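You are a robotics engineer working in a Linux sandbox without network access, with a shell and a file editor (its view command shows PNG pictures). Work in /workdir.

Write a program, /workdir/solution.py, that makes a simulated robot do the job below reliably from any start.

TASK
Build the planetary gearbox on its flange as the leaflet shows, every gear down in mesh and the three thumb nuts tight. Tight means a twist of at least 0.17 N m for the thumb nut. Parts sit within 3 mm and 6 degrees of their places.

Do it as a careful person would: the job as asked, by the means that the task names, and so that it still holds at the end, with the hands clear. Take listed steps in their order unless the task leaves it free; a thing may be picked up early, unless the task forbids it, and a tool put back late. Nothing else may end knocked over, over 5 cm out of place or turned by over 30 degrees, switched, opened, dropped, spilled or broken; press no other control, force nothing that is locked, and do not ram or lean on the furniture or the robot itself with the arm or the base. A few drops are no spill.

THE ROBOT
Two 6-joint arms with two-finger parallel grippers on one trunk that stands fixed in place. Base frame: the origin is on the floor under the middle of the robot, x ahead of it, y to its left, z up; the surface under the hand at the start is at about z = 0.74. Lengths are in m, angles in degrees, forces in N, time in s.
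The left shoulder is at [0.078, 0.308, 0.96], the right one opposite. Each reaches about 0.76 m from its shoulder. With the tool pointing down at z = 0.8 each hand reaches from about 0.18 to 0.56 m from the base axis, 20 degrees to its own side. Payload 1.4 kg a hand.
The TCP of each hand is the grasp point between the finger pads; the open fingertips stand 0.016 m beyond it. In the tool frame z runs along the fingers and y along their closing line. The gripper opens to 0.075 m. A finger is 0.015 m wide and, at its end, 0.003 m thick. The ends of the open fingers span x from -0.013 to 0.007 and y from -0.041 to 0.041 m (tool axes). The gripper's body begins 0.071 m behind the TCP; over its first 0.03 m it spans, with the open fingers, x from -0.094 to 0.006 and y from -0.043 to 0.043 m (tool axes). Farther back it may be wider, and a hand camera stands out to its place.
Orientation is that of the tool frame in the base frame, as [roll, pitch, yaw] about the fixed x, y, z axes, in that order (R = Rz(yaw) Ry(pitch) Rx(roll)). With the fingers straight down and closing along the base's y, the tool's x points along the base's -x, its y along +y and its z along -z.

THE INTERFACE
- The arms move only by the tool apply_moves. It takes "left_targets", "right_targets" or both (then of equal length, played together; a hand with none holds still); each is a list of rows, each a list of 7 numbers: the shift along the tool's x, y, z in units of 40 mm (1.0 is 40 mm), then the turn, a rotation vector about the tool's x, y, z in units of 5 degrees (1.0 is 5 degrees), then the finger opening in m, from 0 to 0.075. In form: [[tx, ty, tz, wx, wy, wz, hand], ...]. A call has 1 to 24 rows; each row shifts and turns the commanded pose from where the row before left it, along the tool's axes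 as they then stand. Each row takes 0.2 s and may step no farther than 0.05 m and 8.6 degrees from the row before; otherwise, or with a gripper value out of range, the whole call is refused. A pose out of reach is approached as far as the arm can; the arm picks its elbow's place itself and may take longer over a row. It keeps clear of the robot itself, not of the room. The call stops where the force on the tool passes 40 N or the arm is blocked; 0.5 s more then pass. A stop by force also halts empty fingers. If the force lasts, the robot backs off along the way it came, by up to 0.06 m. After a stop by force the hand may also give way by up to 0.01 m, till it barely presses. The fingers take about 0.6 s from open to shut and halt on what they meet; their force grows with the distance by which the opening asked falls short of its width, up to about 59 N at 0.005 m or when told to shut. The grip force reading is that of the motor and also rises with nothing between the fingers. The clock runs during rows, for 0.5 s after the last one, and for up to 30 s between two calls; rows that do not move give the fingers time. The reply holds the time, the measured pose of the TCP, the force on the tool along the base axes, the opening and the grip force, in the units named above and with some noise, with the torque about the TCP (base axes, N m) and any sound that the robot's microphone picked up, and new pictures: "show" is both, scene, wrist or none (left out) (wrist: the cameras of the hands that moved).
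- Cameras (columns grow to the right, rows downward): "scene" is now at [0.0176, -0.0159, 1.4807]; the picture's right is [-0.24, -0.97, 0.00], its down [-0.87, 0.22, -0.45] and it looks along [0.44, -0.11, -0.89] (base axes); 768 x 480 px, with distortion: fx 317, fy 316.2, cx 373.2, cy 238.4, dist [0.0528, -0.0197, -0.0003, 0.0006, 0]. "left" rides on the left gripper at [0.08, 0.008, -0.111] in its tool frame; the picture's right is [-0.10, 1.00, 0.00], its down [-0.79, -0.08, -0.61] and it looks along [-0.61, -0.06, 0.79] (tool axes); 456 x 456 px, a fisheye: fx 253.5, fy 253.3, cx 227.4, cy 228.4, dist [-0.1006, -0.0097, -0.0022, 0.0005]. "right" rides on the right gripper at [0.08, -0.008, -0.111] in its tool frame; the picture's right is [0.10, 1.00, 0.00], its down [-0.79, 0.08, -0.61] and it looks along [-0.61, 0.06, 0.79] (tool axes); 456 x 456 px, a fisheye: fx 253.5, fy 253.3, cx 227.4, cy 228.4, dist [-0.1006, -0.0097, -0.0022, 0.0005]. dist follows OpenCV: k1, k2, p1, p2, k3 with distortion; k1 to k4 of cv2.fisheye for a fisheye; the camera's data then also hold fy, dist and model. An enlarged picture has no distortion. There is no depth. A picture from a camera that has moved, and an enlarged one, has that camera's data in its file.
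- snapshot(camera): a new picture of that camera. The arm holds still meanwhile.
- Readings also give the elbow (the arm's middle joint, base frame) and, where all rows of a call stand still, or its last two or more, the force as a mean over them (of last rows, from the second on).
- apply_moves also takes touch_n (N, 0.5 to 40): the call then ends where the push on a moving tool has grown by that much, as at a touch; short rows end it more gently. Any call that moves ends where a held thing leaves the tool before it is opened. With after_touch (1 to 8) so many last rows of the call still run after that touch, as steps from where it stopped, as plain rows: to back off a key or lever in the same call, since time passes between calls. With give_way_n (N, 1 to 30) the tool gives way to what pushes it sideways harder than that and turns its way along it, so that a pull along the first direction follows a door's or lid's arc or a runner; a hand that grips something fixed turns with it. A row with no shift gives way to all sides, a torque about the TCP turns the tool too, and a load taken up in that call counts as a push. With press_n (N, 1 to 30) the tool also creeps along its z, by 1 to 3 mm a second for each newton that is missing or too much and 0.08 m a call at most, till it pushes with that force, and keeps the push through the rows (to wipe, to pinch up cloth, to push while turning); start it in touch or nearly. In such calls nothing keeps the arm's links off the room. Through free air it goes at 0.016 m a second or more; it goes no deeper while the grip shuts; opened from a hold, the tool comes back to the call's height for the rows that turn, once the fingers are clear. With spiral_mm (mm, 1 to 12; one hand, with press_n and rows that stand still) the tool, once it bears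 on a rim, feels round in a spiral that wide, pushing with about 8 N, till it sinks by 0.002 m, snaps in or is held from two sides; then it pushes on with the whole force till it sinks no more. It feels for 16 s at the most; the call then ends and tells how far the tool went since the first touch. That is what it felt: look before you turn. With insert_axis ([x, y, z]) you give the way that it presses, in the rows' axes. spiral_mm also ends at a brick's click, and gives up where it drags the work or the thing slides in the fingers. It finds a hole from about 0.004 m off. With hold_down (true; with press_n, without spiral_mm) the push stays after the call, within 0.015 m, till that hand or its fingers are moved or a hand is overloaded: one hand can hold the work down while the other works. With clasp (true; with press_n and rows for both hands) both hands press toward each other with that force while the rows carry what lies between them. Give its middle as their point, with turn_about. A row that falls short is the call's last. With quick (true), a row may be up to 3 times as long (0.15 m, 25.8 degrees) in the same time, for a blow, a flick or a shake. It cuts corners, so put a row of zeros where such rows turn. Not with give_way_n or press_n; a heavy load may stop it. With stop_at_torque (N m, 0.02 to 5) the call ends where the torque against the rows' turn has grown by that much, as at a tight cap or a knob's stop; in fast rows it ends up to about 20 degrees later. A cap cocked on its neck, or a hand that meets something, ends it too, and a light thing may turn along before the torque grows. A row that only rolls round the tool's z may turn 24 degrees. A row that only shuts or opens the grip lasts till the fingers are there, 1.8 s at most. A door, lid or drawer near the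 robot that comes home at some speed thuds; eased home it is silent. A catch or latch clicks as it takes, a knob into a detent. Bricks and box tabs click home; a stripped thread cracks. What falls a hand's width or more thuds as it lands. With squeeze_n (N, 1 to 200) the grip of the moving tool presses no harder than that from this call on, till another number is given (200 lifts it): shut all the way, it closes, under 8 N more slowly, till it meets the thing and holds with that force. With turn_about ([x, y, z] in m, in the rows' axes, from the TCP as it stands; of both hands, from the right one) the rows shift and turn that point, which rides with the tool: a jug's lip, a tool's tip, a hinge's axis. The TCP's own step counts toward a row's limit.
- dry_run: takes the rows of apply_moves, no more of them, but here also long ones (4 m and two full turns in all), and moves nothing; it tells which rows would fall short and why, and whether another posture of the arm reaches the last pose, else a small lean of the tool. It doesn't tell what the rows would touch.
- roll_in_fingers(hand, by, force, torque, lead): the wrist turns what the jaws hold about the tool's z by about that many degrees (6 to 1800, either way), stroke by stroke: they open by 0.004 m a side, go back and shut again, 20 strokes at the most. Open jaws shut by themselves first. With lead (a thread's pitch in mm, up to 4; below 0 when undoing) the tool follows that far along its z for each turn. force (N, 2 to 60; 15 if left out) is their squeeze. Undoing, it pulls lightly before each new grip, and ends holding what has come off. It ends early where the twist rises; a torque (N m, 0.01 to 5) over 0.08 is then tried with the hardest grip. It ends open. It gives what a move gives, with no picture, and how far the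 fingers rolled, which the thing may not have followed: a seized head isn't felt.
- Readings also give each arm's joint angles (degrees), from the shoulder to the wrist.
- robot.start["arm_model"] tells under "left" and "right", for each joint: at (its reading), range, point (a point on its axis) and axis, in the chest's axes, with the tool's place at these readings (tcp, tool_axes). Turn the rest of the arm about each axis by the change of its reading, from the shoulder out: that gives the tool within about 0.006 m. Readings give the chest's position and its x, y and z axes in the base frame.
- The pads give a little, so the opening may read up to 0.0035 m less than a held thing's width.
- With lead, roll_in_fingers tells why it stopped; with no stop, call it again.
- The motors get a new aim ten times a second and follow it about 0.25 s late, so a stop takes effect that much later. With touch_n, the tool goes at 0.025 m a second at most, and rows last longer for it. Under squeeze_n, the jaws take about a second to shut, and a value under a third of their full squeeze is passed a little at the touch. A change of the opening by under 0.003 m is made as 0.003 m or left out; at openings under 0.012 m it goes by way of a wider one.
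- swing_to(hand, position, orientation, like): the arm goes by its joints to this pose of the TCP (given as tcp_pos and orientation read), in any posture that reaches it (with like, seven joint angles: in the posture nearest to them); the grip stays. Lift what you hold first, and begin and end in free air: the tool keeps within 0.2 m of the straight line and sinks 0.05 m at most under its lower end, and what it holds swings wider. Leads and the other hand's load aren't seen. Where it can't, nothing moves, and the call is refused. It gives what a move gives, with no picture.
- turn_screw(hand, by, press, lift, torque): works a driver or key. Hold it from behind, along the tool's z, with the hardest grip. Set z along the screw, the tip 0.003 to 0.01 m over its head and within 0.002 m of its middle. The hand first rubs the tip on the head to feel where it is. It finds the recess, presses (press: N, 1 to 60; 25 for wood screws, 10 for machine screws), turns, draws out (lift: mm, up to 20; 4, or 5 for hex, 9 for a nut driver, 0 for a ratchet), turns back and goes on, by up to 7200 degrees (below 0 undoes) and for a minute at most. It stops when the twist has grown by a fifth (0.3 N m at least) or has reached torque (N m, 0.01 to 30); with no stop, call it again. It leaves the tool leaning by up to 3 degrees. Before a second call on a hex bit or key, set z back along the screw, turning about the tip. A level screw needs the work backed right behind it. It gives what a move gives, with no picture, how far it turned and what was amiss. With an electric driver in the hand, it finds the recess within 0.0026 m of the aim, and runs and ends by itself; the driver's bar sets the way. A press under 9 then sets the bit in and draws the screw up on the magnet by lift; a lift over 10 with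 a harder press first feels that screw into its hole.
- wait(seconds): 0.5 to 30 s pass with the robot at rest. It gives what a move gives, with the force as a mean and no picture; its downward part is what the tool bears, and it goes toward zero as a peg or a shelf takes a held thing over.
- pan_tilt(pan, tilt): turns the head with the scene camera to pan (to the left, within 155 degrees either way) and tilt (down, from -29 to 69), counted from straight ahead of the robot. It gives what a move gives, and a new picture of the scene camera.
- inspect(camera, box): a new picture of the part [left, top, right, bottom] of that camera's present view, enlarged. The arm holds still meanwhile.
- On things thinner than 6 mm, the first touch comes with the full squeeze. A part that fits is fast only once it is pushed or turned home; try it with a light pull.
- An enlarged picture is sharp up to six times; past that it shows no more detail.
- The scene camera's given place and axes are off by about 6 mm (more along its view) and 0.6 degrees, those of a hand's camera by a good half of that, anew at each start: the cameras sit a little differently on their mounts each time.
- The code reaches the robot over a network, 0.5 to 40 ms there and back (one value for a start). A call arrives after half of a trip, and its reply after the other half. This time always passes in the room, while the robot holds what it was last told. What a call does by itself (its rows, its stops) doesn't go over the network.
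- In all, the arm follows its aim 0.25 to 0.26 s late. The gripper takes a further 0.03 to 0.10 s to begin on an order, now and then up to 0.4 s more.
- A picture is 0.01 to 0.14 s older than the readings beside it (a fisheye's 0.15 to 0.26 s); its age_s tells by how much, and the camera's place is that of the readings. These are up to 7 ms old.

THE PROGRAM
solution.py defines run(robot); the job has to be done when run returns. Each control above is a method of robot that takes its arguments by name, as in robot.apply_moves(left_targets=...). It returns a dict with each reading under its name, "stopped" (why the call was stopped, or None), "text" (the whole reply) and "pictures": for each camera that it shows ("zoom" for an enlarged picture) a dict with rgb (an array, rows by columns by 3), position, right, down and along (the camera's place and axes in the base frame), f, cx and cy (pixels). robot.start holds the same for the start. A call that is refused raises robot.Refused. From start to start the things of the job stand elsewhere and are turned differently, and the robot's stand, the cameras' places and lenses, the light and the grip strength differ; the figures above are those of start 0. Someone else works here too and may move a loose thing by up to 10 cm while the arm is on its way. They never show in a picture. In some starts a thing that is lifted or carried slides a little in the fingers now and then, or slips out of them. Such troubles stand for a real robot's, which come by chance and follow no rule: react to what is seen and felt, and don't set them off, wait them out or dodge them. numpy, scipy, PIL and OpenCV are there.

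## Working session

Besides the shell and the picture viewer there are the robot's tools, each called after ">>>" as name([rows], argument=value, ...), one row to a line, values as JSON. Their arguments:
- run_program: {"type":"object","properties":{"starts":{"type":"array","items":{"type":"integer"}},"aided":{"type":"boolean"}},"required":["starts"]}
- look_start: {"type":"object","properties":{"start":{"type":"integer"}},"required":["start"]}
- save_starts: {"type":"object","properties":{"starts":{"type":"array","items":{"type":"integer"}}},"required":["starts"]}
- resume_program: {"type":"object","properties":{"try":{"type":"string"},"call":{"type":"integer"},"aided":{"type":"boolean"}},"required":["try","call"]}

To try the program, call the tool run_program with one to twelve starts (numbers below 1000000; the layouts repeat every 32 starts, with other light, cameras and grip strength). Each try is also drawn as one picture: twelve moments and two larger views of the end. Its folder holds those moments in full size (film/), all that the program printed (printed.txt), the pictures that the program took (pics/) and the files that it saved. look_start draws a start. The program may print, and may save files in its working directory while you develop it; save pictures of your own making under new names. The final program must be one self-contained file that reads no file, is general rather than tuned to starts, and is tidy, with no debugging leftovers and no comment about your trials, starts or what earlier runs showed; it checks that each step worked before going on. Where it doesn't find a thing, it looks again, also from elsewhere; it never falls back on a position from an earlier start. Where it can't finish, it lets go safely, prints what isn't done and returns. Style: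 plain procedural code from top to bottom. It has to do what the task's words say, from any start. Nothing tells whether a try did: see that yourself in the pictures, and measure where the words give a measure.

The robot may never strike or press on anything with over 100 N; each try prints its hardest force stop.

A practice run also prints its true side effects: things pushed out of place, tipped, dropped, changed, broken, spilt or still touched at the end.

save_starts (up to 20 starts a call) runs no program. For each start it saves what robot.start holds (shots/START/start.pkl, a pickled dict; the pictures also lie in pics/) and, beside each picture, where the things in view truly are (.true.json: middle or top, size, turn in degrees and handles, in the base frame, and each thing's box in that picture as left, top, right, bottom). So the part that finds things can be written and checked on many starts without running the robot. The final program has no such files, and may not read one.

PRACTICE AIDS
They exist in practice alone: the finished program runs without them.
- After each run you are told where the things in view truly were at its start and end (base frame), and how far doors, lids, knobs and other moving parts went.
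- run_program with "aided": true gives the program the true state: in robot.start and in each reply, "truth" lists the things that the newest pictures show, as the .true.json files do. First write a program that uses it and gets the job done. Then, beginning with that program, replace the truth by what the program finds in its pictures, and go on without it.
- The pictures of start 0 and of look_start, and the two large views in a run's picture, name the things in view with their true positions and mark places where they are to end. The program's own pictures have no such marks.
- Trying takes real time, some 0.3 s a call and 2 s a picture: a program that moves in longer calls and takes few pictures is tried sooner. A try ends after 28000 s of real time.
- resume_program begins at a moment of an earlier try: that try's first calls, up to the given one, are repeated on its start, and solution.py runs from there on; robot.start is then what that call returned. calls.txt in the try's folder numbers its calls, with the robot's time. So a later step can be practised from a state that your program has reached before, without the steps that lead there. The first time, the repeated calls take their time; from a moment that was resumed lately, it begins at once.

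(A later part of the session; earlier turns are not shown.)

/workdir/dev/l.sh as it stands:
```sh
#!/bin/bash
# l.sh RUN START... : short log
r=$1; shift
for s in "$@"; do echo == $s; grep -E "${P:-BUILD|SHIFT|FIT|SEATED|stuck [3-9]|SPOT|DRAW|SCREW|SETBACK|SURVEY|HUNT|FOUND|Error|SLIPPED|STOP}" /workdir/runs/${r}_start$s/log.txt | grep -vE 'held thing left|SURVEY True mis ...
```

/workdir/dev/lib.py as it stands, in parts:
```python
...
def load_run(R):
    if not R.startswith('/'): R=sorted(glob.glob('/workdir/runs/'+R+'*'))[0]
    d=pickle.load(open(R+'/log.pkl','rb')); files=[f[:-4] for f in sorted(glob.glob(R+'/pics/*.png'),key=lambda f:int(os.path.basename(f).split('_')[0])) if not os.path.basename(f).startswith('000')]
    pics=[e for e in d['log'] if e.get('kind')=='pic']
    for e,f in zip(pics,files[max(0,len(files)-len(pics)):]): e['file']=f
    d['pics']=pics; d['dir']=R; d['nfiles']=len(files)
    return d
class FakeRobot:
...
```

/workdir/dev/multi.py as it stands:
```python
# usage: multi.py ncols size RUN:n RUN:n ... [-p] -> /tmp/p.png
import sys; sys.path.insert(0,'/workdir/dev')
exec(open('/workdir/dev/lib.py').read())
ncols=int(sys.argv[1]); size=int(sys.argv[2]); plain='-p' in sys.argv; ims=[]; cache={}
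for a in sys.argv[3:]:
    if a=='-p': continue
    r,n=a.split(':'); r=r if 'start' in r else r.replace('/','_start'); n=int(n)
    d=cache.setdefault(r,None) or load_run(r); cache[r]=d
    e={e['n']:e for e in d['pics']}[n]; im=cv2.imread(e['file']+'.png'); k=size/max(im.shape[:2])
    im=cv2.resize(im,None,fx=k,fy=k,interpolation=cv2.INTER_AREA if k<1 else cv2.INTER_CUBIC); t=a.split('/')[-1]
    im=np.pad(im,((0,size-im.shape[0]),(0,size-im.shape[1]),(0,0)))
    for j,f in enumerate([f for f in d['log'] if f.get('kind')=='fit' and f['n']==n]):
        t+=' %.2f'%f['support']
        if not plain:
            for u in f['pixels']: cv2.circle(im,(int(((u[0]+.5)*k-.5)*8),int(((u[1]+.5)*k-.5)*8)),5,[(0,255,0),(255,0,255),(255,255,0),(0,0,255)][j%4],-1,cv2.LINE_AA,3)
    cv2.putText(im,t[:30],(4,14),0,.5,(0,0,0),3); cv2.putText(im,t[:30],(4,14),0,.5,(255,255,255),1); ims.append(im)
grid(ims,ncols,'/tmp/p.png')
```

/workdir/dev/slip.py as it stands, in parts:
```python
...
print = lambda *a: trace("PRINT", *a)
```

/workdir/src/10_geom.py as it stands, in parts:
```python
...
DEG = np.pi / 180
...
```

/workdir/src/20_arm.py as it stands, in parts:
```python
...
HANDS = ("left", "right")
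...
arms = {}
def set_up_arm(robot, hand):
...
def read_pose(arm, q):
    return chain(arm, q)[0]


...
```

```bash
cd /workdir && for s in 33 34 38; do P='SHIFT|SETBACK|SURVEY|HUNT|FOUND|Error|SLIPPED' dev/l.sh 025 $s | sed 's/build_next, //; s/check_hold, check_grip, lose/../' | awk '{k=$3 $4 $5 $6 $7; if (c[k]++<3 || $3=="SLIPPED" || $3=="FOUND") print}' | cut -c1-125; done
```

```text
== 33
 130 p24 SHIFT cover left [410 120] to [414 590] lean 10 tilt 0.00 to 0.00
 178 p29 SETBACK the fingers landed on something by the flange [prepare_work_spot, draw_flange, close_on]
 310 p52 SHIFT blue left [653 175] to [386 338] lean 36 tilt 0.00 to 0.00
 365 p59 SLIPPED blue [403 335 865] w 0.00
 370 p59 SETBACK the arm was stopped on its way [fit_in, travel]
 378 p60 HUNT blue [398 341] top 20 sup 0.61 [435 362 779] tilt 136
 378 p61 FOUND blue table [434 361 781] tilt 135
 398 p68 SURVEY True missing {} lying [(blue, 135)]
 409 p69 SHIFT blue left [437 362] to [408 340] lean 110 tilt 135 to 90
 444 p73 SETBACK the blue is not where it was [shift_thing, put_down, find_loose, lose]
 452 p74 HUNT blue [386 338] top 20 sup 0.75 [361 330 765] tilt 89
 452 p75 FOUND blue table [360 330 767] tilt 90
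 473 p82 SURVEY True missing {} lying [(blue, 90)]
 485 p83 SHIFT blue left [361 330] to [388 315] lean 80 tilt 89 to 90
 528 p88 SHIFT blue left [392 315] to [408 340] lean 90 tilt 89 to 90
 568 p93 SHIFT blue left [410 343] to [386 2.] lean 40 tilt 90 to 0.00
 587 p95 SETBACK the arm was stopped on its way [shift_thing, put_down, travel]
 597 p96 HUNT blue [402 344] top 20 sup 0.58 [444 396 780] tilt 135
 616 p97 HUNT blue [402 344] top 20 sup 0.61 [445 397 779] tilt 135
 616 p98 FOUND blue table [444 396 782] tilt 135
 637 p105 SURVEY True missing {} lying [(blue, 135)]
 648 p106 SHIFT blue left [445 396] to [407 328] lean 120 tilt 135 to 90
 694 p111 SHIFT blue left [410 336] to [386 2.] lean 40 tilt 89 to 0.00
 719 p114 SLIPPED blue [384 -3.5 788] w 14
 734 p116 SETBACK the blue is not where it was [shift_thing, put_down, find_loose, lose]
 745 p117 HUNT blue [386 2.] top 20 sup 0.78 [387 1.75 787] tilt 179
 745 p118 FOUND blue table [386 2.03 786] tilt 179
 783 p126 SHIFT blue right [391 3.42] to [370 18] lean 130 tilt 179 to 90
 825 p131 SHIFT blue right [371 16] to [402 17] lean 80 tilt 90 to 90
 843 p133 SLIPPED blue [385 -7. 802] w 0.00
 847 p133 SETBACK the blue slipped out of the fingers [shift_thing, put_down, ..]
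 868 p134 HUNT blue [394 2.81] top 20 sup 0.65 [377 15 782] tilt 135
 868 p135 FOUND blue table [378 14 782] tilt 135
 907 p143 SHIFT blue right [379 13 ] to [364 8.8 ] lean 130 tilt 135 to 90
 921 p144 SLIPPED blue [401 11 802 ] w 0.00
 925 p144 SETBACK the blue slipped out of the fingers [shift_thing, take, ..]
 948 p146 HUNT blue [400 23] top 103 sup 0.63 [362 29 782] tilt 135
 948 p147 FOUND blue table [360 30 781] tilt 135
1001 p155 SHIFT blue right [364 28] to [364 8.8 ] lean 130 tilt 135 to 90
1015 p156 SLIPPED blue [382 19 805] w 0.00
1019 p156 SETBACK the blue slipped out of the fingers [shift_thing, take, ..]
1040 p158 HUNT blue [388 36] top 103 sup 0.60 [352 69 781] tilt 135
1075 p160 HUNT blue [388 36] top 103 sup 0.63 [389 72 745] tilt 41
1075 p161 FOUND blue table [388 72 743] tilt 44
1353 p205 SHIFT planet left [617 272] to [484 324] lean 28 tilt 0.00 to 0.00
1419 p218 SLIPPED planet [408 128 822] w 0.00
1424 p218 SETBACK the hand could not get down to the work [fit_in, line_up]
1435 p220 HUNT planet [408 131] top 54 sup 0
1442 p222 HUNT planet [408 131] top 54 sup 0.72 [418 120 789] tilt 64
1442 p223 FOUND planet work [412 113 789] tilt 67
1467 p231 SETBACK the planet is not where it was [shift_thing, look_first, find_loose, lose]
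1477 p233 HUNT planet [416 120] top 54 sup 0
1485 p235 HUNT planet [416 120] top 54 sup 0.70 [419 121 788] tilt 63
1485 p236 FOUND planet work [418 109 789] tilt 65
1495 p243 SETBACK no way was found to move the planet [shift_thing, plan]
1495 p250 SETBACK no way was found to move the planet [shift_thing, plan]
1495 p257 SETBACK no way was found to move the planet [shift_thing, plan]
== 34
 21 p7 SURVEY True missing {} lying [(blue, 44)]
 120 p24 SHIFT cover right [303 67] to [ 344 -404] lean 10 tilt 0.00 to 0.00
 268 p43 SHIFT blue left [330 187] to [358 394] lean 40 tilt 45 to 0.00
 322 p50 SLIPPED blue [362 392 819] w 0.00
 327 p50 SETBACK the arm was stopped on its way [fit_in, travel]
 336 p51 HUNT blue [356 393] top 20 sup 0.62 [397 406 782] tilt 135
 336 p52 FOUND blue table [396 406 782] tilt 135
 356 p59 SURVEY True missing {} lying [(blue, 135)]
 366 p60 SHIFT blue left [398 406] to [394 385] lean 110 tilt 135 to 90
 401 p64 SETBACK the blue is not where it was [shift_thing, put_down, find_loose, lose]
 408 p65 HUNT blue [372 380] top 20 sup 0.59 [346 370 764] tilt 91
 428 p86 SURVEY True missing {blue: 1} lying []
 446 p87 HUNT blue [373 380] top 20 sup 0.42 [395 381 777] tilt 109
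 455 p88 HUNT blue [385 349] top 20 sup 0.37 [394 378 779] tilt 108
 463 p89 HUNT blue [377 413] top 20 sup 0.32 [392 394 766 ] tilt 91
 472 p90 HUNT blue [372 380] top 20 sup 0.74 [347 365 763] tilt 90
 472 p91 FOUND blue table [347 366 768 ] tilt 90
 496 p92 SHIFT blue left [347 366] to [353 388] lean 80 tilt 89 to 90
 512 p94 SLIPPED blue [369 373 808] w 0.00
 517 p94 SETBACK the arm was stopped on its way [shift_thing, put_down, travel]
 527 p95 HUNT blue [364 374] top 20 sup 0.70 [361 374 782] tilt 135
 527 p96 FOUND blue table [361 374 782] tilt 135
 548 p103 SURVEY True missing {} lying [(blue, 135)]
 558 p104 SHIFT blue left [362 374] to [380 385] lean 100 tilt 135 to 90
 562 p105 SETBACK the blue is not where it was [shift_thing, take, close_on, find_loose, lose]
 571 p106 HUNT blue [346 370 ] top 20 sup 0.70 [361 374 782] tilt 135
 571 p107 FOUND blue table [360 374 783] tilt 135
 600 p115 SHIFT blue left [364 375] to [380 374] lean 120 tilt 135 to 90
 630 p117 SLIPPED blue [364 372 812 ] w 0.00
 636 p117 SETBACK the arm was stopped on its way [shift_thing, put_down, travel]
 647 p118 HUNT blue [345 373] top 20 sup 0.79 [315 368 745] tilt 44
 647 p119 FOUND blue table [315 368 745] tilt 44
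 704 p130 HUNT blue [324 350] top 20 sup 0.35 [328 298 754] tilt 44
 723 p131 HUNT blue [324 350] top 20 sup 0.27 [365 305 792] tilt 113
 742 p152 SURVEY True missing {blue: 1} lying []
 760 p153 HUNT blue [344 264] top 20 sup 0.87 [347 263 785] tilt 177
 760 p154 FOUND blue table [348 263 786] tilt 178
 771 p155 SHIFT blue left [348 263] to [371 286] lean 130 tilt 179 to 90
 783 p156 SLIPPED blue [349 266 799] w 0.00
 791 p156 SETBACK the blue slipped out of the fingers [shift_thing, take, ..]
 802 p157 HUNT blue [355 262] top 20 sup 0.91 [349 264 784] tilt 174
 802 p158 FOUND blue table [350 265 785] tilt 178
 834 p166 SHIFT blue left [352 263] to [371 286] lean 130 tilt 179 to 90
 879 p171 SHIFT blue left [367 287] to [372 282] lean 40 tilt 89 to 0.00
 907 p174 HUNT blue [363 262] top 20 sup 0.44 [404 290 738] tilt 5.37
 925 p175 HUNT blue [363 262] top 20 sup 0.41 [408 310 795] tilt 149
 955 p183 SHIFT blue left [426 302] to [428 296] lean 10 tilt 44 to 0.00
1000 p189 SHIFT blue left [427 296] to [428 296] lean 0.00 tilt 0.00 to 0.00
1023 p192 SLIPPED blue [431 298 774] w 56
1027 p192 SETBACK the hand was stopped on its way down [shift_thing, put_down, lower]
1079 p205 SLIPPED blue [437 281 915] w 0.00
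1095 p206 HUNT blue [437 297] top 20 sup 0.83 [447 295 738] tilt 0.83
1095 p207 FOUND blue table [447 295 739] tilt 0.37
1408 p261 SLIPPED orange [ 433 -161 819] w 0.00
1423 p262 HUNT orange [ 429 -163] top 20 sup 0.84 [ 429 -164 738] tilt 0.78
1423 p263 FOUND orange table [ 428 -164 739] tilt 0.57
1465 p275 SLIPPED orange [361 80 840] w 6.80
1469 p276 SETBACK the orange cant be made out in the fingers [fit_in, line_up, aim_at_seat]
1520 p289 SHIFT orange left [303 -75] to [288 -54] lean 28 tilt 0.00 to 0.00
1546 p292 SLIPPED orange [300 -35 764] w 56
1799 p324 SLIPPED planet [ 295 -164 902] w 0.00
1813 p325 HUNT planet [ 308 -161] top 20 sup 0.64 [ 354 -141 743] tilt 0.16
1813 p326 FOUND planet table [ 355 -141 741] tilt 0.49
1847 p336 SLIPPED planet [380 93 931] w 0.00
1875 p338 HUNT planet [380 69] top 80 sup 0.71 [330 50 776] tilt 84
1875 p339 SETBACK the planet is not where it was [find_again, hunt, note_found, find_loose, lose]
1888 p341 HUNT planet [323 45] top 80 sup 0
1899 p343 HUNT planet [323 45] top 80 sup 0.59 [285 93 752] tilt 69
1925 p351 SHIFT planet left [640 70] to [456 156] lean 43 tilt 0.00 to 0.00
2031 p366 SHIFT planet right [ 641 -203] to [288 -54] lean 36 tilt 0.00 to 0.00
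2044 p368 SLIPPED planet [ 635 -205 800] w 0.00
2059 p369 HUNT planet [ 641 -205] top 20 sup 0.74 [ 631 -213 739] tilt 0.56
2059 p370 FOUND planet table [ 631 -212 738] tilt 0.37
2081 p378 SHIFT planet right [ 632 -211] to [302 -40] lean 28 tilt 0.00 to 0.00
2187 p394 SLIPPED red [420 -87 816] w 0.00
2195 p394 SETBACK the red slipped out of the fingers [take, ..]
2205 p395 HUNT red [418 -89] top 20 sup 0.87 [416 -90 740] tilt 0.28
2205 p396 FOUND red table [416 -90 739] tilt 0.20
2239 p406 SLIPPED red [421 -86 850 ] w 0.00
2253 p407 HUNT red [418 -89] top 20 sup 0.90 [413 -91 741] tilt 0.23
2253 p408 FOUND red table [413 -91 740] tilt 0.20
2282 p417 SLIPPED red [417 -89 811] w 0.00
2286 p417 SETBACK the red slipped out of the fingers [take, ..]
2296 p418 HUNT red [422 -88] top 20 sup 0.88 [414 -93 740] tilt 0.21
2296 p419 FOUND red table [414 -92 740 ] tilt 0.09
2334 p428 SHIFT red right [413 -91 ] to [302 -40] lean 0.00 tilt 0.00 to 0.00
2400 p435 SLIPPED red [371 64 916] w 0.00
2415 p437 HUNT red [346 22] top 80 sup 0.66 [318 6.37 768] tilt 110
2415 p438 FOUND red work [319 5.83 765] tilt 107
2446 p446 SETBACK the red is not where it was [shift_thing, look_first, find_loose, lose]
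2456 p448 HUNT red [316 -16 ] top 80 sup 0.70 [308 -37 770] tilt 118
2456 p449 FOUND red table [308 -38 771] tilt 118
2488 p457 SETBACK no way was found to move the red [shift_thing, plan]
2502 p464 SETBACK no way was found to move the red [shift_thing, plan]
2502 p471 SETBACK no way was found to move the red [shift_thing, plan]
== 38
 119 p24 SHIFT cover right [325 57] to [ 386 -432] lean 10 tilt 0.00 to 0.00
 619 p103 SETBACK the hand could not get down to the work [fit_in, line_up]
 855 p144 SLIPPED planet [ 557 -311 802] w 0.00
 860 p144 SETBACK the arm was stopped on its way [fit_in, travel]
 870 p145 HUNT planet [ 561 -330] top 20 sup 0.71 [ 559 -332 739 ] tilt 0.55
 870 p146 FOUND planet table [ 559 -332 739] tilt 0.47
 945 p164 SHIFT planet right [ 617 -362] to [288 -12] lean 28 tilt 0.00 to 0.00
1025 p173 SLIPPED planet [383 64 856 ] w 0.00
1030 p173 SETBACK the hand could not get down to the work [fit_in, line_up]
1040 p175 HUNT planet [386 62 ] top 80 sup 0
1051 p177 HUNT planet [386 62 ] top 80 sup 0.71 [385 60 802] tilt 1.76
1051 p178 FOUND planet stack [384 61 802] tilt 0.29
1087 p188 SLIPPED red [369 83 932] w 0.00
1091 p188 SETBACK the red slipped out of the fingers [fit_in, line_up, aim_at_seat, ..]
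1112 p190 HUNT red [370 84] top 80 sup 0.67 [376 94 817] tilt 83
1112 p191 FOUND red work [376 94 816] tilt 83
1128 p198 SURVEY True missing {} lying [(red, 83)]
1128 p198 SETBACK no way was found to move the red [shift_thing, plan]
1128 p205 SURVEY True missing {} lying [(red, 83)]
1128 p205 SETBACK no way was found to move the red [shift_thing, plan]
1128 p212 SURVEY True missing {} lying [(red, 83)]
1128 p212 SETBACK no way was found to move the red [shift_thing, plan]
```

```bash
cd /workdir && for s in 35 39 40 41 42 43; do P='SHIFT|SETBACK|SURVEY|HUNT|FOUND|Error|SLIPPED' dev/l.sh 025 $s | sed 's/build_next, //; s/check_hold, check_grip, lose/../' | grep -v -E 'SETBACK.*(slipped|was stopped on its way)|SHIFT.*tilt 0.00 to 0.00|SURVEY True missing \{\}' | awk '{k=$3 $4 $5 $6 $7; if (c[k]++<3 || $3=="SLIPPED" || $3=="FOUND") print}' | cut -c1-125; done
```

```text
== 35
 149 p27 SLIPPED cover [423 350 778] w 24
 285 p46 SLIPPED bush [509 344 902] w 0.00
 301 p47 HUNT bush [539 353 ] top 20 sup 0.85 [535 348 738] tilt 1.30
 301 p48 FOUND bush table [535 348 739] tilt 0.70
 340 p58 SLIPPED bush [533 348 805] w 0.00
 356 p59 HUNT bush [535 348] top 20 sup 0.87 [540 351 738] tilt 0.97
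 356 p60 FOUND bush table [540 351 739] tilt 0.59
 456 p86 SLIPPED blue [380 68 886] w 0.00
 476 p88 HUNT blue [382 58] top 103 sup 0.73 [378 60 745] tilt 0.26
 476 p89 FOUND blue stack [378 61 746] tilt 0.34
 526 p103 SLIPPED ring [416 81 879] w 0.00
 544 p105 HUNT ring [377 62] top 103 sup 0.42 [379 59 765] tilt 1.14
 579 p107 HUNT ring [377 62] top 103 sup 0.71 [378 59 758] tilt 1.33
 579 p108 FOUND ring stack [378 60 759] tilt 0.25
 665 p126 SLIPPED planet [366 183 910] w 0.00
 680 p127 HUNT planet [357 257] top 20 sup 0.41 [318 300 746] tilt 3.95
 689 p128 HUNT planet [357 257] top 20 sup 0.64 [312 309 744] tilt 0.66
 689 p129 FOUND planet table [313 311 741] tilt 0.26
 725 p139 SLIPPED planet [353 66 891 ] w 0.00
 738 p141 HUNT planet [353 61] top 54 sup 0.64 [352 60 781] tilt 3.38
 738 p142 FOUND planet stack [353 60 778 ] tilt 0.33
 876 p167 SLIPPED ring [ 466 -184 797] w 0.00
 891 p168 HUNT ring [ 477 -141] top 20 sup 0.67 [ 471 -144 738] tilt 0.45
 891 p169 FOUND ring table [ 470 -144 739] tilt 0.31
1042 p202 SETBACK the planet is not where it was [look_first, find_loose, lose]
1051 p203 HUNT planet [ 420 -239] top 20 sup 0.68 [ 430 -241 758] tilt 74
1051 p204 SETBACK the planet is not where it was [find_again, hunt, note_found, find_loose, lose]
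1062 p205 HUNT planet [ 439 -241 ] top 20 sup 0.68 [ 492 -261 755] tilt 106
1062 p206 SETBACK the planet is not where it was [find_again, hunt, note_found, find_loose, lose]
1072 p207 HUNT planet [ 483 -262] top 20 sup 0.60 [ 458 -291 753] tilt 72
1082 p209 HUNT planet [ 466 -292] top 20 sup 0.62 [ 411 -328 742] tilt 3.00
1082 p210 FOUND planet table [ 411 -328 741] tilt 2.33
1393 p266 SLIPPED nut [437 -57 901] w 0.00
1409 p267 HUNT nut [ 472 -131] top 20 sup 0.90 [ 473 -125 738] tilt 0.70
1409 p268 FOUND nut table [ 473 -125 737 ] tilt 0.52
1445 p278 SLIPPED nut [396 10 883] w 0.00
1469 p280 HUNT nut [396 14] top 110 sup 0.91 [399 15 831] tilt 0.14
1469 p281 FOUND nut stack [398 16 832] tilt 1.27
1505 p291 SLIPPED nut [615 -47 796] w 0.00
1521 p292 HUNT nut [620 -46] top 20 sup 0.95 [622 -46 737] tilt 0.17
1521 p293 FOUND nut table [622 -46 737] tilt 0.43
== 39
 305 p53 SETBACK the work is out of reach [fit_in, line_up]
 333 p77 SURVEY True missing {orange: 1} lying []
 435 p87 SLIPPED blue [608 93 789] w 0.00
 450 p88 HUNT blue [626 81] top 20 sup 0.52 [656 46 743] tilt 40
 471 p89 HUNT blue [626 81] top 20 sup 0.46 [653 39 748] tilt 44
 495 p110 SURVEY True missing {orange: 1} lying [(blue, 43)]
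 517 p111 SETBACK no way was found to move the blue [shift_thing, plan]
 530 p132 SURVEY True missing {orange: 1} lying [(blue, 44)]
 530 p132 SETBACK no way was found to move the blue [shift_thing, plan]
 530 p153 SETBACK no way was found to move the blue [shift_thing, plan]
== 40
 190 p38 SLIPPED cover [303 127 816] w 0.00
 204 p39 HUNT cover [295 116 ] top 20 sup 0.79 [291 123 739] tilt 3.34
 204 p40 FOUND cover table [292 123 740] tilt 2.44
 238 p50 SLIPPED cover [355 250 849] w 0.00
 253 p51 HUNT cover [340 197] top 20 sup 0.72 [330 198 737] tilt 2.93
 253 p52 FOUND cover table [330 199 736] tilt 3.11
 341 p68 SLIPPED planet [397 224 762] w 25
 669 p121 SLIPPED planet [404 224 801] w 0.00
 686 p122 HUNT planet [402 213] top 20 sup 0.70 [405 212 740] tilt 7.86
 686 p123 FOUND planet table [402 213 741] tilt 0.29
 730 p137 SLIPPED planet [356 54 826] w 0.00
 748 p139 HUNT planet [349 42] top 52 sup 0
 757 p141 HUNT planet [349 42] top 52 sup 0.60 [364 51 790] tilt 65
 768 p162 SURVEY True missing {planet: 1} lying []
 784 p163 HUNT planet [661 -92 ] top 20 sup 0.90 [635 -87 750] tilt 44
 784 p164 SETBACK the planet is not where it was [find_again, hunt, note_found, find_loose, lose]
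 793 p165 HUNT planet [641 -87] top 20 sup 0.89 [625 -55 749] tilt 46
 793 p166 FOUND planet table [627 -65 749] tilt 46
1097 p224 SETBACK the planet would not go in [fit_in]
1208 p247 SLIPPED planet [398 70 873] w 0.00
1212 p247 SETBACK the hand could not get down to the work [fit_in, line_up]
1223 p249 HUNT planet [386 61] top 54 sup 0.81 [372 51 773] tilt 72
1223 p250 FOUND planet work [368 47 775] tilt 72
1234 p257 SETBACK no way was found to move the planet [shift_thing, plan]
1234 p264 SETBACK no way was found to move the planet [shift_thing, plan]
1234 p271 SETBACK no way was found to move the planet [shift_thing, plan]
== 41
 141 p27 SLIPPED cover [ 420 -364 776] w 24
 437 p69 SLIPPED bush [462 61 857] w 0.00
 453 p70 HUNT bush [466 143] top 20 sup 0.87 [469 150 757] tilt 90
 453 p71 FOUND bush table [468 150 758] tilt 90
 486 p93 SETBACK no way was found to move the bush [shift_thing, plan]
 518 p115 SHIFT bush left [470 148 ] to [375 -87] lean 110 tilt 89 to 90
 532 p117 SLIPPED bush [ 370 -111 788] w 0.00
 563 p119 HUNT bush [366 -99] top 20 sup 0.78 [380 -54 738] tilt 0.87
 563 p120 FOUND bush table [380 -54 739 ] tilt 0.58
 605 p144 SLIPPED bush [ 398 -121 899] w 0.00
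 620 p146 HUNT bush [392 -74] top 20 sup 0.92 [385 -74 737] tilt 1.59
 620 p147 FOUND bush table [385 -75 738] tilt 0.41
 629 p168 SURVEY True missing {planet: 1} lying [(blue, 44)]
 674 p175 SLIPPED bush [ 424 -204 784] w 0.00
 690 p177 HUNT bush [ 437 -198] top 20 sup 0.85 [ 434 -201 753] tilt 1.33
 690 p178 FOUND bush stack [ 434 -201 752] tilt 0.28
 710 p193 SETBACK the blue is not where it was [shift_thing, look_first, find_loose, lose]
 718 p194 HUNT blue [454 204] top 20 sup 0.67 [429 209 782] tilt 135
 718 p195 FOUND blue table [429 209 783] tilt 135
 754 p210 SHIFT blue left [428 207] to [390 24] lean 120 tilt 135 to 90
 787 p213 SLIPPED blue [387 -1.9 778] w 56
 815 p215 SHIFT blue right [395 29] to [386 2.] lean 40 tilt 90 to 0.00
 835 p217 SLIPPED blue [392 -9. 827] w 0.00
 862 p218 HUNT blue [389 4.95] top 20 sup 0.59 [367 23 776] tilt 94
 882 p219 HUNT blue [389 4.95] top 20 sup 0.42 [331 14 740] tilt 0.62
 904 p240 SURVEY True missing {blue: 1} lying []
 921 p241 HUNT blue [389 4.95] top 20 sup 0.63 [367 -37 771] tilt 94
 921 p242 FOUND blue table [367 -47 770] tilt 94
 949 p243 SETBACK the blue is not where it was [shift_thing, look_first, find_loose, lose]
 969 p244 HUNT blue [344 -47] top 20 sup 0.55 [334 -33 747] tilt 46
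 991 p265 SURVEY True missing {blue: 1} lying []
1007 p266 HUNT blue [344 -47] top 20 sup 0.67 [366 19 779] tilt 94
1007 p267 FOUND blue work [366 9.63 779] tilt 93
1033 p268 SETBACK the blue is not where it was [shift_thing, look_first, find_loose, lose]
1054 p269 HUNT blue [343 9.61] top 20 sup 0.49 [312 50 738] tilt 3.27
1074 p270 HUNT blue [343 9.61] top 20 sup 0.57 [293 23 735] tilt 1.43
1094 p291 SURVEY True missing {blue: 1} lying []
1112 p292 HUNT blue [343 9.61] top 20 sup 0.51 [318 53 744] tilt 3.34
== 42
 19 p21 SURVEY False missing {flange: 1, bush: 1, blue: 1, orange: 1, ring: 2, planet: 6, red: 1, cover: 1, nut: 3, holder: 1
 19 p21 SETBACK the flange was not found [find_again, survey]
 19 p42 SURVEY False missing {flange: 1, bush: 1, blue: 1, orange: 1, ring: 2, planet: 6, red: 1, cover: 1, nut: 3, holder: 1
 19 p42 SETBACK the flange was not found [find_again, survey]
 19 p63 SURVEY True missing {ring: 1} lying []
 152 p100 SURVEY False missing {bush: 1, blue: 1, orange: 1, ring: 2, planet: 6, red: 1, cover: 1, nut: 3, holder: 1} lying [
 176 p121 SURVEY False missing {bush: 1, blue: 1, orange: 1, ring: 2, planet: 6, red: 1, cover: 1, nut: 3, holder: 1} lying [
 200 p142 SURVEY False missing {bush: 1, blue: 1, orange: 1, ring: 2, planet: 6, red: 1, cover: 1, nut: 3, holder: 1} lying [
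 261 p185 HUNT ring [ 611 -275] top 20 sup 0.92 [ 606 -274 740] tilt 0.45
 261 p186 FOUND ring table [ 606 -274 740] tilt 0.43
 323 p194 SLIPPED orange [ 486 -211 843] w 0.00
 337 p195 HUNT orange [ 503 -222] top 20 sup 0.76 [ 500 -225 740] tilt 0.71
 337 p196 FOUND orange table [ 499 -225 740] tilt 0.42
 450 p228 SETBACK the hand could not get down to the flange [prepare_work_spot, draw_flange, close_on]
 614 p266 SLIPPED bush [ 411 -166 792] w 0.00
 637 p268 HUNT bush [ 433 -177] top 20 sup 0.88 [ 431 -179 746] tilt 0.31
 637 p269 FOUND bush stack [ 431 -179 747] tilt 0.27
 644 p290 SURVEY True missing {ring: 1} lying []
 745 p302 SLIPPED blue [ 414 -164 809] w 0.00
 762 p304 HUNT blue [ 427 -180] top 103 sup 0.80 [ 429 -179 746] tilt 0.96
 762 p305 FOUND blue stack [ 429 -179 746] tilt 0.72
 769 p326 SURVEY False missing {orange: 1, ring: 2, planet: 6, red: 1, cover: 1, nut: 3, holder: 1} lying []
 816 p333 SLIPPED ring [ 386 -139 866] w 0.00
 831 p335 HUNT ring [ 430 -183] top 103 sup 0.76 [ 430 -180 758] tilt 0.95
 831 p336 FOUND ring stack [ 431 -179 759] tilt 0.29
 838 p357 SURVEY True missing {ring: 1} lying []
1103 p402 SLIPPED orange [ 386 -572 816] w 0.00
1126 p423 SURVEY True missing {orange: 1} lying []
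1144 p424 HUNT orange [ 357 -569] top 20 sup 0.69 [ 349 -584 781] tilt 136
1144 p425 FOUND orange table [ 349 -584 781] tilt 136
1156 p426 SHIFT orange right [ 351 -583] to [ 419 -350] lean 100 tilt 136 to 90
1161 p427 SETBACK the orange is not where it was [shift_thing, take, close_on, find_loose, lose]
1172 p428 HUNT orange [ 361 -574] top 20 sup 0.67 [ 348 -584 781] tilt 136
1172 p429 FOUND orange table [ 349 -584 782 ] tilt 136
1209 p451 SHIFT orange right [ 351 -584 ] to [ 419 -350] lean 100 tilt 136 to 90
1254 p456 SHIFT orange right [ 421 -351] to [ 401 -351] lean 40 tilt 90 to 10
1271 p458 SLIPPED orange [ 384 -346 839] w 0.00
1287 p459 HUNT orange [ 402 -351] top 20 sup 0.63 [ 374 -309 770] tilt 88
1287 p460 FOUND orange table [ 374 -303 769] tilt 88
1307 p467 SURVEY True missing {holder: 1} lying [(orange, 88)]
1319 p468 SETBACK the orange is not where it was [shift_thing, look_first, find_loose, lose]
1327 p469 HUNT orange [ 354 -303] top 20 sup 0.57 [ 316 -293 765] tilt 89
1346 p490 SURVEY True missing {orange: 1} lying []
1366 p491 HUNT orange [ 398 -346] top 20 sup 0.40 [ 422 -353 778] tilt 114
1374 p492 HUNT orange [ 406 -282] top 20 sup 0.31 [ 393 -266 786] tilt 90
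1383 p493 HUNT orange [ 420 -375] top 20 sup 0.35 [ 405 -353 734] tilt 2.77
1392 p495 HUNT orange [ 352 -177] top 103 sup 0.41 [ 330 -164 739] tilt 0.75
1406 p497 HUNT orange [ 354 -303] top 103 sup 0.76 [ 327 -343 769] tilt 81
1406 p498 FOUND orange table [ 327 -351 770 ] tilt 81
1441 p499 SETBACK the orange is not where it was [shift_thing, look_first, find_loose, lose]
1449 p500 HUNT orange [ 346 -351] top 20 sup 0.55 [ 315 -278 775] tilt 111
1468 p521 SURVEY False missing {orange: 1, ring: 1, planet: 3, red: 1, cover: 1, nut: 3, holder: 1} lying []
1484 p522 HUNT orange [ 398 -346] top 20 sup 0.41 [ 421 -354 776] tilt 112
1492 p523 HUNT orange [ 406 -282] top 20 sup 0.33 [ 406 -270 774] tilt 69
1501 p524 HUNT orange [ 420 -375] top 20 sup 0.37 [ 426 -345 741] tilt 5.99
1510 p526 HUNT orange [ 352 -177] top 103 sup 0.42 [ 329 -164 742] tilt 0.67
1524 p527 HUNT orange [ 346 -351] top 20 sup 0.67 [ 327 -352 761] tilt 80
1524 p528 FOUND orange table [ 327 -343 761] tilt 80
1554 p530 HUNT orange [ 346 -343] top 20 sup 0.57 [ 309 -322 764] tilt 89
1574 p551 SURVEY True missing {orange: 1, ring: 1} lying []
1592 p552 HUNT orange [ 395 -341] top 20 sup 0.42 [ 421 -353 778] tilt 115
1600 p553 HUNT orange [ 403 -277] top 20 sup 0.32 [ 387 -263 784] tilt 89
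1610 p554 HUNT orange [ 416 -370] top 20 sup 0.35 [ 380 -349 761] tilt 91
1619 p556 HUNT orange [ 352 -172] top 103 sup 0.46 [ 328 -162 744] tilt 3.18
1634 p557 HUNT orange [ 346 -343] top 20 sup 0.70 [ 325 -396 773] tilt 80
1634 p558 FOUND orange work [ 325 -384 773] tilt 80
1665 p560 HUNT orange [ 345 -384] top 20 sup 0.54 [ 311 -339 738] tilt 3.20
1682 p561 HUNT orange [ 345 -384] top 20 sup 0.63 [ 322 -355 763] tilt 68
1682 p562 FOUND orange table [ 322 -346 764 ] tilt 68
1729 p585 HUNT orange [ 340 -346] top 20 sup 0.61 [ 313 -324 768] tilt 92
1750 p587 HUNT orange [ 313 -304 ] top 20 sup 0.63 [ 294 -295 763] tilt 88
== 43
 137 p26 SLIPPED cover [ 314 -469 792] w 0.00
 151 p27 HUNT cover [ 308 -460] top 20 sup 0.74 [ 312 -465 743] tilt 6.75
 151 p28 SETBACK the cover is not where it was [find_again, hunt, note_found, find_loose, lose]
 168 p29 HUNT cover [ 311 -463] top 20 sup 0.73 [ 311 -465 744] tilt 5.63
 168 p30 FOUND cover table [ 312 -465 743] tilt 3.89
 215 p40 SETBACK the flange would not come nearer [prepare_work_spot]
 984 p166 SLIPPED planet [ 379 -124 836 ] w 0.00
 998 p168 HUNT planet [ 370 -114 ] top 80 sup 0.61 [ 373 -111 803] tilt 2.43
 998 p169 FOUND planet stack [ 372 -111 802] tilt 0.41
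1096 p191 SLIPPED cover [385 -98 879] w 0.00
1113 p193 HUNT cover [377 -88 ] top 103 sup 0.73 [375 -90 808 ] tilt 1.02
1113 p194 FOUND cover stack [375 -89 806] tilt 3.33
1195 p212 SLIPPED nut [ 337 -104 888] w 0.00
1211 p214 HUNT nut [ 349 -129] top 110 sup 0.93 [327 -97 836] tilt 18
1211 p215 FOUND nut work [327 -97 837] tilt 19
1282 p232 SLIPPED nut [ 460 -395 792] w 0.00
1300 p233 HUNT nut [ 453 -386] top 20 sup 0.81 [ 456 -387 738] tilt 1.26
1300 p234 FOUND nut table [ 456 -387 738] tilt 1.41
```

```bash
cd /workdir && grep -E '^ (37[0-9]|38[0-9])\.' runs/025_start37/log.txt | grep -v survey | cut -c1-170 | tail -6; echo; grep -B7 'SETBACK the hand could not get down to the work' runs/025_start38/log.txt | head -9 | cut -c1-170; echo;  grep -B9 'SETBACK the work is out' runs/025_start39/log.txt | cut -c1-170; echo; grep -B6 'SETBACK the fingers landed' runs/025_start33/log.txt | cut -c1-170; echo;  grep -B6 'SETBACK the hand could not get down to the fl' runs/025_start42/log.txt | cut -c1-170; echo; grep -B16 'SETBACK the flange would' runs/025_start43/log.txt | cut -c1-170
```

```text
 377.7 p64     travel left 0 0 0 spare 19.07 rows 10 [375.08 358.66 842.26]
 380.9 p64  STOP fell short [ 0.09  1.35 -0.76  2.68 -0.47  0.85]
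 381.6 p64  PRINT Setback: the arm was stopped on its way
 381.6 p64  SETBACK the arm was stopped on its way ['run', 'do_next_piece', 'do_next_piece', 'build_next', 'look_first', 'travel']
 384.4 p64  STOP fell short [-0.12 -1.64 -0.79  4.09 -0.01  0.05]
 386.9 p64  STOP fell short [-0.04 -2.12 -0.3   2.8   0.01  0.06]

 612.4 p101 hold orange sup 0.86 change [ 0.13 -0.23 -0.13 -0.86  0.13 -0.07] tilt 1.06
 613.3 p101    travel right 75 0 0 spare 0.70 rows 19 [363.1   70.67 897.72]
 619.8 p102 hold orange sup 0.87 change [-0.03  0.    0.02  0.01  0.14  0.04] tilt 1.37
 619.8 p103 locate right flange sup 0.85 miss [-0.49  0.4  -0.14  0.4   0.35 -0.02] surprise 2.86 radius 13.13
 619.8 p103    left [-0.15  0.18 -0.15  0.31  0.29 -0.  ] T [371.38  81.25] 56.49
 619.8 p103    carrier 0.73 [ 0.21 -0.22  0.04 -0.15 -0.03  0.33]
 619.8 p103 PRINT Setback: the hand could not get down to the work
 619.8 p103 SETBACK the hand could not get down to the work ['run', 'do_next_piece', 'do_next_piece', 'build_next', 'fit_in', 'line_up']
--

 297.2 p49  locate left flange sup 0.89 miss [-1.35 -2.26  2.01 -0.18  0.2   0.35] surprise 1.46 radius 14.29
 297.2 p49     left [-0.15 -0.21  1.33 -0.12  0.14 -0.01] T [ 377.46 -102.43] -99.76
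 303.0 p50  hold bush sup 0.96 change [-0.13 -0.05  0.1  -0.06  0.22 -0.  ] tilt 0.93
 303.0 p51  locate left flange sup 0.84 miss [ 0.3  -1.86  0.33  0.03  0.09  0.24] surprise 5.60 radius 4.53
 303.0 p51     left [-0.22 -0.6   0.75 -0.14  0.15  0.02] T [ 377.34 -103.35] -99.73
 305.9 p52  hold bush sup 0.96 change [ 0.01  0.01 -0.01  0.    0.01 -0.  ] tilt 0.38
 305.9 p53  locate left flange sup 0.89 miss [ 1.   -0.57  0.26  0.02  0.08  0.29] surprise 4.78 radius 4.00
 305.9 p53     left [ 0.49 -0.24  0.72 -0.15  0.16  0.12] T [ 377.41 -103.6 ] -99.64
 305.9 p53  PRINT Setback: the work is out of reach
 305.9 p53  SETBACK the work is out of reach ['run', 'do_next_piece', 'do_next_piece', 'build_next', 'fit_in', 'line_up']

 164.8 p28  CHECKPOINT 119 built 0
 164.8 p28  DRAW left [608.01  55.22] to [420. 140.] lean 28.00
 165.9 p28     travel left 135 0 0 spare 2.00 rows 22 [576.14 100.91 868.89]
 173.1 p29  locate left flange sup 0.80 miss [-1.6  -0.32 -0.6   0.04  0.28 -0.51] surprise 0.77 radius 14.00
 173.1 p29     left [-0.2  -0.02 -0.19  0.02  0.19 -0.  ] T [607.29  55.  ] -0.27
 178.8 p29  PRINT Setback: the fingers landed on something by the flange
 178.8 p29  SETBACK the fingers landed on something by the flange ['run', 'do_next_piece', 'do_next_piece', 'prepare_work_spot', 'draw_flange', 'close_on']

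 434.1 p227 DRAW right [606.91 -39.36] to [ 430. -170.] lean 28.00
 435.3 p227    travel right 135 0 0 spare 2.00 rows 23 [577.93 -87.64 868.89]
 442.7 p228 locate right flange sup 0.94 miss [ 0.9  -2.44 -0.76  0.02 -0.03  0.44] surprise 0.63 radius 14.00
 442.7 p228    left [ 0.11 -0.27 -0.64  0.03 -0.03 -0.02] T [607.36 -41.11] 2.98
 449.3 p228 STOP fell short [-0.49  7.97  3.38 -8.93  2.1  -1.33]
 450.1 p228 PRINT Setback: the hand could not get down to the flange
 450.1 p228 SETBACK the hand could not get down to the flange ['run', 'do_next_piece', 'do_next_piece', 'prepare_work_spot', 'draw_flange', 'close_on']

 183.5 p37  SURVEY True missing {} lying []
 183.5 p37  CHECKPOINT 134 built 0
 183.5 p37  DRAW right [462.07 -65.09] to [340. -70.] lean 0.00
 189.1 p37     travel right 135 0 0 spare 2.00 rows 18 [ 433.59 -105.13  871.  ]
 195.4 p38  locate right flange sup 0.84 miss [ 0.97 -0.13 -1.02 -0.06  0.17  0.82] surprise 0.47 radius 14.00
 195.4 p38     left [-0.05 -0.06 -0.61 -0.04  0.11 -0.  ] T [462.81 -65.16] -4.04
 201.7 p38     settled 0 [ 0.55 -1.36 -0.35 -0.12  0.04 -0.27]
 203.2 p38  grip flange width 4.50 squeeze 58.30 [-0.53  1.68  0.38  0.14 -0.09  0.28]
 204.3 p38     pull [-39.34  -1.04  -0.43  -0.38   0.86   0.2 ] lead [ 0.33 -0.68  1.22  0.18  0.02  0.19]
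 205.5 p38     pull [-38.15   0.39  -0.63  -0.57   1.58   0.68] lead [ 0.87 -0.39  1.04  1.76 -0.07  0.05]
 206.6 p38     pull [-38.25   0.54  -0.85  -0.21   1.84   0.58] lead [ 1.2  -0.3   1.38  3.13 -0.61 -0.2 ]
 207.7 p38     pull [-38.38   0.28  -0.92  -0.07   2.04   0.54] lead [ 1.4  -0.11  1.59  4.66 -1.36 -0.52]
 207.7 p39  drawn 0.68 [461.18 -66.34 741.1 ] tilt 1.54
 215.9 p40  locate right flange sup 0.83 miss [ 2.38  0.08 -0.1  -0.05  0.1   6.01] surprise 0.55 radius 29.19
 215.9 p40     left [-0.05 -0.03 -0.04 -0.04  0.07  0.  ] T [463.53 -66.27] -4.86
 215.9 p40  PRINT Setback: the flange would not come nearer
 215.9 p40  SETBACK the flange would not come nearer ['run', 'do_next_piece', 'do_next_piece', 'prepare_work_spot']
```

```bash
cd /workdir && cat > /tmp/t.py <<'EOF'
import sys; sys.path.insert(0,'/workdir/dev')
exec(open('/workdir/dev/lib.py').read())
def moves(run,a,b):
    d=load_run(run); 
    for h in HANDS: set_up_arm(FakeRobot(d['start']),h)
    for e in d['log']:
        if e.get('kind')=='move' and a<e['t']<b: 
            A=arms[e['hand']]; print(e['hand'][0],e['t'],len(e['path']),'w %.0f'%e['width'],'F',e['force'],'lag',(e['path'][-1]-e['q'])/DEG,'q',(e['q']/DEG).round(0),read_pose(A,e['q'])[:3,3].round(0),e['stopped'] or '')
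    return d
d=moves('025_start33',172,183); print()
d=moves('025_start42',441,452); print()
d=moves('025_start37',330,392); print()
print(arms['left']['limits']/DEG)
EOF
python3 /tmp/t.py | cut -c1-200
```

```text
l 172.2 1 w 21 F [ 1.22 -0.76  2.87] lag [ 0.21  1.35  0.5  -0.72 -0.31 -0.55] q [21. 54. 52. 46. 88. -2.] [578.  95. 870.] 
l 173.1 2 w 21 F [-0.9  1.  -0.6] lag [ 0.03 -0.2  -0.28  0.01 -0.03  0.08] q [21. 54. 52. 46. 88. -2.] [579.  97. 871.] 
l 177.8 19 w 21 F [ 1.03 -0.52  3.04] lag [-0.03  1.46  0.59 -0.67  0.03 -0.49] q [21. 59. 63. 31. 88. -2.] [580.  97. 787.] 
l 178.8 2 w 21 F [ 0.5 -1.   0. ] lag [-0.06 -0.12 -0.3   0.07 -0.04  0.05] q [21. 59. 63. 31. 88. -2.] [580.  97. 787.] 
l 182.9 14 w 21 F [-1.65  0.65 -4.14] lag [-0.06 -2.   -0.65  0.51  0.08  0.09] q [21. 54. 52. 46. 88. -2.] [580.  97. 868.] 

r 441.7 2 w 21 F [0.79 0.44 2.6 ] lag [-0.17  1.22  0.51 -0.63 -0.48 -0.84] q [ 24.  46.  66.  36.  82. -13.] [555. -66. 879.] 
r 442.7 2 w 21 F [-3.  -1.3 -0.1] lag [-0.11 -0.15 -0.42  0.14 -0.03  0.06] q [ 24.  46.  66.  36.  82. -13.] [555. -65. 879.] 
r 445.3 9 w 21 F [-1.8  0.8 17.8] lag [-0.54  4.8   2.95 -6.09  0.74 -1.34] q [ 23.  46.  70.  32.  81. -13.] [556. -69. 863.] 
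r 449.3 17 w 20 F [-8.95 -3.15 26.44] lag [-0.49  7.97  3.38 -8.93  2.1  -1.33] q [ 23.  45.  72.  30.  81. -13.] [556. -70. 860.] 

l 332.0 24 w 36 F [-0.1  0.2  2.6] lag [ 0.1   0.82  0.65 -0.69 -0.28 -0.68] q [41. 30. 87. 58. 88. -1.] [341.  52. 885.] 
l 332.8 1 w 36 F [-0.43  0.46  1.55] lag [ 0.09  0.81  0.66 -0.67 -0.32 -0.69] q [41. 30. 87. 58. 88. -1.] [341.  52. 885.] 
l 333.7 2 w 36 F [-2.9  2.3 -2.2] lag [ 0.03 -0.14 -0.18 -0.1  -0.05  0.06] q [41. 30. 87. 58. 88. -1.] [342.  53. 886.] 
l 335.7 5 w 36 F [0.8 0.3 1.3] lag [ 0.24  0.66  0.62 -0.71  0.07  0.72] q [41. 31. 90. 53. 88. -0.] [342.  50. 866.] 
l 339.3 15 w 36 F [-0.12 -0.2   1.99] lag [-0.05  0.83  0.73 -0.84  0.07 -0.19] q [41. 38. 97. 39. 88.  0.] [343.  50. 792.] 
l 340.2 2 w 36 F [-3.4  2.  -1.9] lag [-0.02 -0.14 -0.2  -0.13 -0.06  0.05] q [41. 38. 97. 39. 88. -0.] [344.  50. 793.] 
l 341.7 3 w 36 F [-1.6  1.4 -1.1] lag [-0.04 -0.15 -0.21  0.08 -0.07  0.01] q [41. 38. 97. 39. 88. -0.] [344.  50. 793.] 
l 345.4 6 w 0 F [-1.46  1.33 -0.1 ] lag [ 0.   -0.15 -0.21  0.08 -0.22 -0.24] q [41. 38. 97. 39. 88.  1.] [345.  50. 793.] the held thing left the tool
l 347.3 3 w 0 F [ 0.1 -0.1 -0.1] lag [-0.02 -0.15 -0.25  0.25 -0.25  0.03] q [41. 38. 97. 39. 88.  1.] [345.  50. 793.] 
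l 348.4 3 w 0 F [ 1.1 -1.9  0. ] lag [-0.06 -0.16 -0.21  0.24 -0.38  0.01] q [40. 38. 97. 39. 88.  1.] [345.  50. 793.] 
l 349.6 3 w 0 F [-0.2 -0.2 -0.1] lag [-0.06 -0.15 -0.23  0.26 -0.36  0.  ] q [40. 38. 97. 39. 88.  1.] [345.  50. 793.] 
l 350.7 3 w 0 F [-0.4 -1.9  0.2] lag [-0.02 -0.16 -0.21  0.25 -0.31 -0.03] q [40. 38. 97. 39. 88.  1.] [345.  50. 793.] 
l 351.9 3 w 0 F [1.  0.1 0.4] lag [-0.09 -0.15 -0.23  0.27 -0.41 -0.  ] q [40. 38. 97. 39. 88.  1.] [345.  50. 793.] 
l 353.0 3 w 0 F [-0.3 -0.5  0.2] lag [-0.06 -0.16 -0.23  0.26 -0.37 -0.  ] q [40. 38. 97. 39. 88.  1.] [345.  50. 793.] 
l 355.4 5 w 14 F [-0.53 -0.11 -0.25] lag [-0.05 -0.13 -0.25  0.05 -0.02  0.01] q [41. 38. 97. 39. 88.  1.] [345.  50. 793.] 
l 358.5 13 w 14 F [-0.44  0.18 -3.69] lag [ 0.01 -1.56 -0.93  0.53 -0.02  0.09] q [40. 31. 89. 54. 88.  1.] [345.  51. 871.] 
l 359.4 2 w 14 F [ 1.  -0.9  0.7] lag [-0.09 -0.22 -0.16  0.09 -0.03 -0.01] q [40. 31. 89. 54. 88.  1.] [346.  51. 871.] 
l 362.2 7 w 75 F [-6.72  6.66 -2.09] lag [ 0.35  1.43 -1.26  0.72  0.77  0.71] q [41. 40. 68. 67. 90.  3.] [376.  24. 903.] 
l 363.1 2 w 75 F [ 4.2 -3.7  0.8] lag [-0.04 -0.17  0.11 -0.13 -0.02 -0.01] q [41. 40. 68. 67. 90.  3.] [378.  24. 905.] 
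l 370.0 24 w 75 F [2.7 4.1 1.6] lag [-0.39 -0.87  0.49 -0.49 -0.08 -0.63] q [-68.   1. 107.  66.  91.  -5.] [151. 540. 961.] 
l 371.2 3 w 75 F [2.92 4.74 1.95] lag [-0.32 -1.29  0.89 -0.43 -0.1  -0.41] q [-70.   0. 108.  66.  91.  -5.] [140. 542. 961.] 
l 372.1 2 w 75 F [-0.1  0.8  0.6] lag [-0.02 -0.01 -0.32  0.04 -0.03 -0.02] q [-70.   0. 108.  66.  91.  -5.] [140. 542. 961.] 
l 380.9 13 w 75 F [-8.69 -2.62 -0.05] lag [ 0.09  1.35 -0.76  2.68 -0.47  0.85] q [-15.  54.  73.  82.  84.   6.] [370. 360. 828.] 
l 384.4 7 w 75 F [-0.03 -0.3  -4.19] lag [-0.12 -1.64 -0.79  4.09 -0.01  0.05] q [-15.  52.  71.  82.  84.   5.] [383. 364. 842.] 
l 386.9 6 w 75 F [-0.78 -0.15 -3.83] lag [-0.04 -2.12 -0.3   2.8   0.01  0.06] q [-15.  52.  69.  82.  84.   5.] [393. 367. 846.] 
l 389.2 5 w 75 F [-1.76 -0.78 -3.35] lag [-0.1  -1.63 -0.41  1.76 -0.    0.06] q [-15.  52.  67.  82.  84.   5.] [400. 368. 849.] 
l 390.1 2 w 75 F [0.3 0.3 0.4] lag [-0.05 -0.17 -0.12  0.12 -0.    0.04] q [-15.  52.  67.  81.  84.   5.] [400. 368. 848.] 

[[-148.  173.]
 [ -88.  118.]
 [   2.  175.]
 [ -88.   88.]
 [   2.  178.]
 [-118.  118.]]
```

```bash
cd /workdir && cat > /tmp/t.py <<'EOF'
import sys; sys.path.insert(0,'/workdir/dev')
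exec(open('/workdir/dev/lib.py').read())
Q=[];A=[]
for r in sorted(glob.glob('/workdir/runs/02[35]_start*')):
    d=pickle.load(open(r+'/log.pkl','rb'))
    for e in d['log']:
        if e.get('kind')=='move': Q.append(e['q']); A.append(e['path'][-1])
Q=np.array(Q)/DEG;A=np.array(A)/DEG
print(Q.min(0),Q.max(0)); print(A.min(0),A.max(0))
for j,sg in ((5,1),(5,-1),(3,1),(2,-1)):
    k=np.argsort(-sg*Q[:,j])[:400:40]; print(j,sg,Q[k,j],(A-Q)[k,j])
d=load_run('025_start42')
print([(f['n'],f['group'][0][0],round(f['support'],2),f['T'][:3,3].round()) for f in d['log'] if f.get('kind')=='fit' and f['n']<=21][:12])
EOF
python3 /tmp/t.py | cut -c1-700; python3 dev/multi.py 2 660 025/42:1 025/42:6 -p
```

```text
[ -70.59  -22.42   24.22  -66.49   32.08 -102.21] [ 62.21  76.27 166.75  86.52 140.21 108.03]
[ -70.78  -23.3    25.24  -67.77   31.68 -102.57] [ 62.54  77.41 167.08  86.71 141.22 108.4 ]
5 1 [108.03 102.71 102.49 102.07 101.71 101.58 101.42 101.17 100.81 100.5 ] [-0.08  0.69  0.02  0.01 -0.02  0.09  1.22  0.05  1.25  0.84]
5 -1 [-102.21 -100.8   -99.92  -98.77  -98.49  -98.21  -97.82  -97.31  -96.9   -96.68] [-0.36 -0.08 -0.02 -0.   -0.6  -0.66 -1.42 -0.08 -0.44  0.03]
3 1 [86.52 84.81 83.86 83.39 82.78 82.45 81.98 81.78 81.51 81.18] [-0.33  1.18  1.07  0.26  1.21  0.1  -0.06  0.06 -0.09  0.31]
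2 -1 [24.22 30.72 32.9  34.9  36.5  37.1  38.18 38.69 39.53 40.6 ] [ 5.14 -3.3  -0.75  0.39  0.31 -0.59 -1.84 -0.1   0.01  0.8 ]
[(6, 'flange', 0.59, array([611., -37., 750.])), (3, 'flange', 0.28, array([448., -70., 742.])), (5, 'flange', 0.32, array([ 620., -273.,  741.])), (3, 'flange', 0.33, array([570., 135., 742.])), (13, 'flange', 0.56, array([609., -36., 748.])), (10, 'flange', 0.27, array([445., -70., 742.])), (12, 'flange', 0.28, array([ 623., -263.,  737.])), (13, 'flange', 0.3, array([568., 137., 742.])), (20, 'flange', 0.56, array([612., -41., 748.])), (17, 'flange', 0.26, array([454., -75., 738.])), (19, 'flange', 0.28, array([ 627., -269.,  738.])), (17, 'flange', 0.28, array([565., 119., 746.]))]
```

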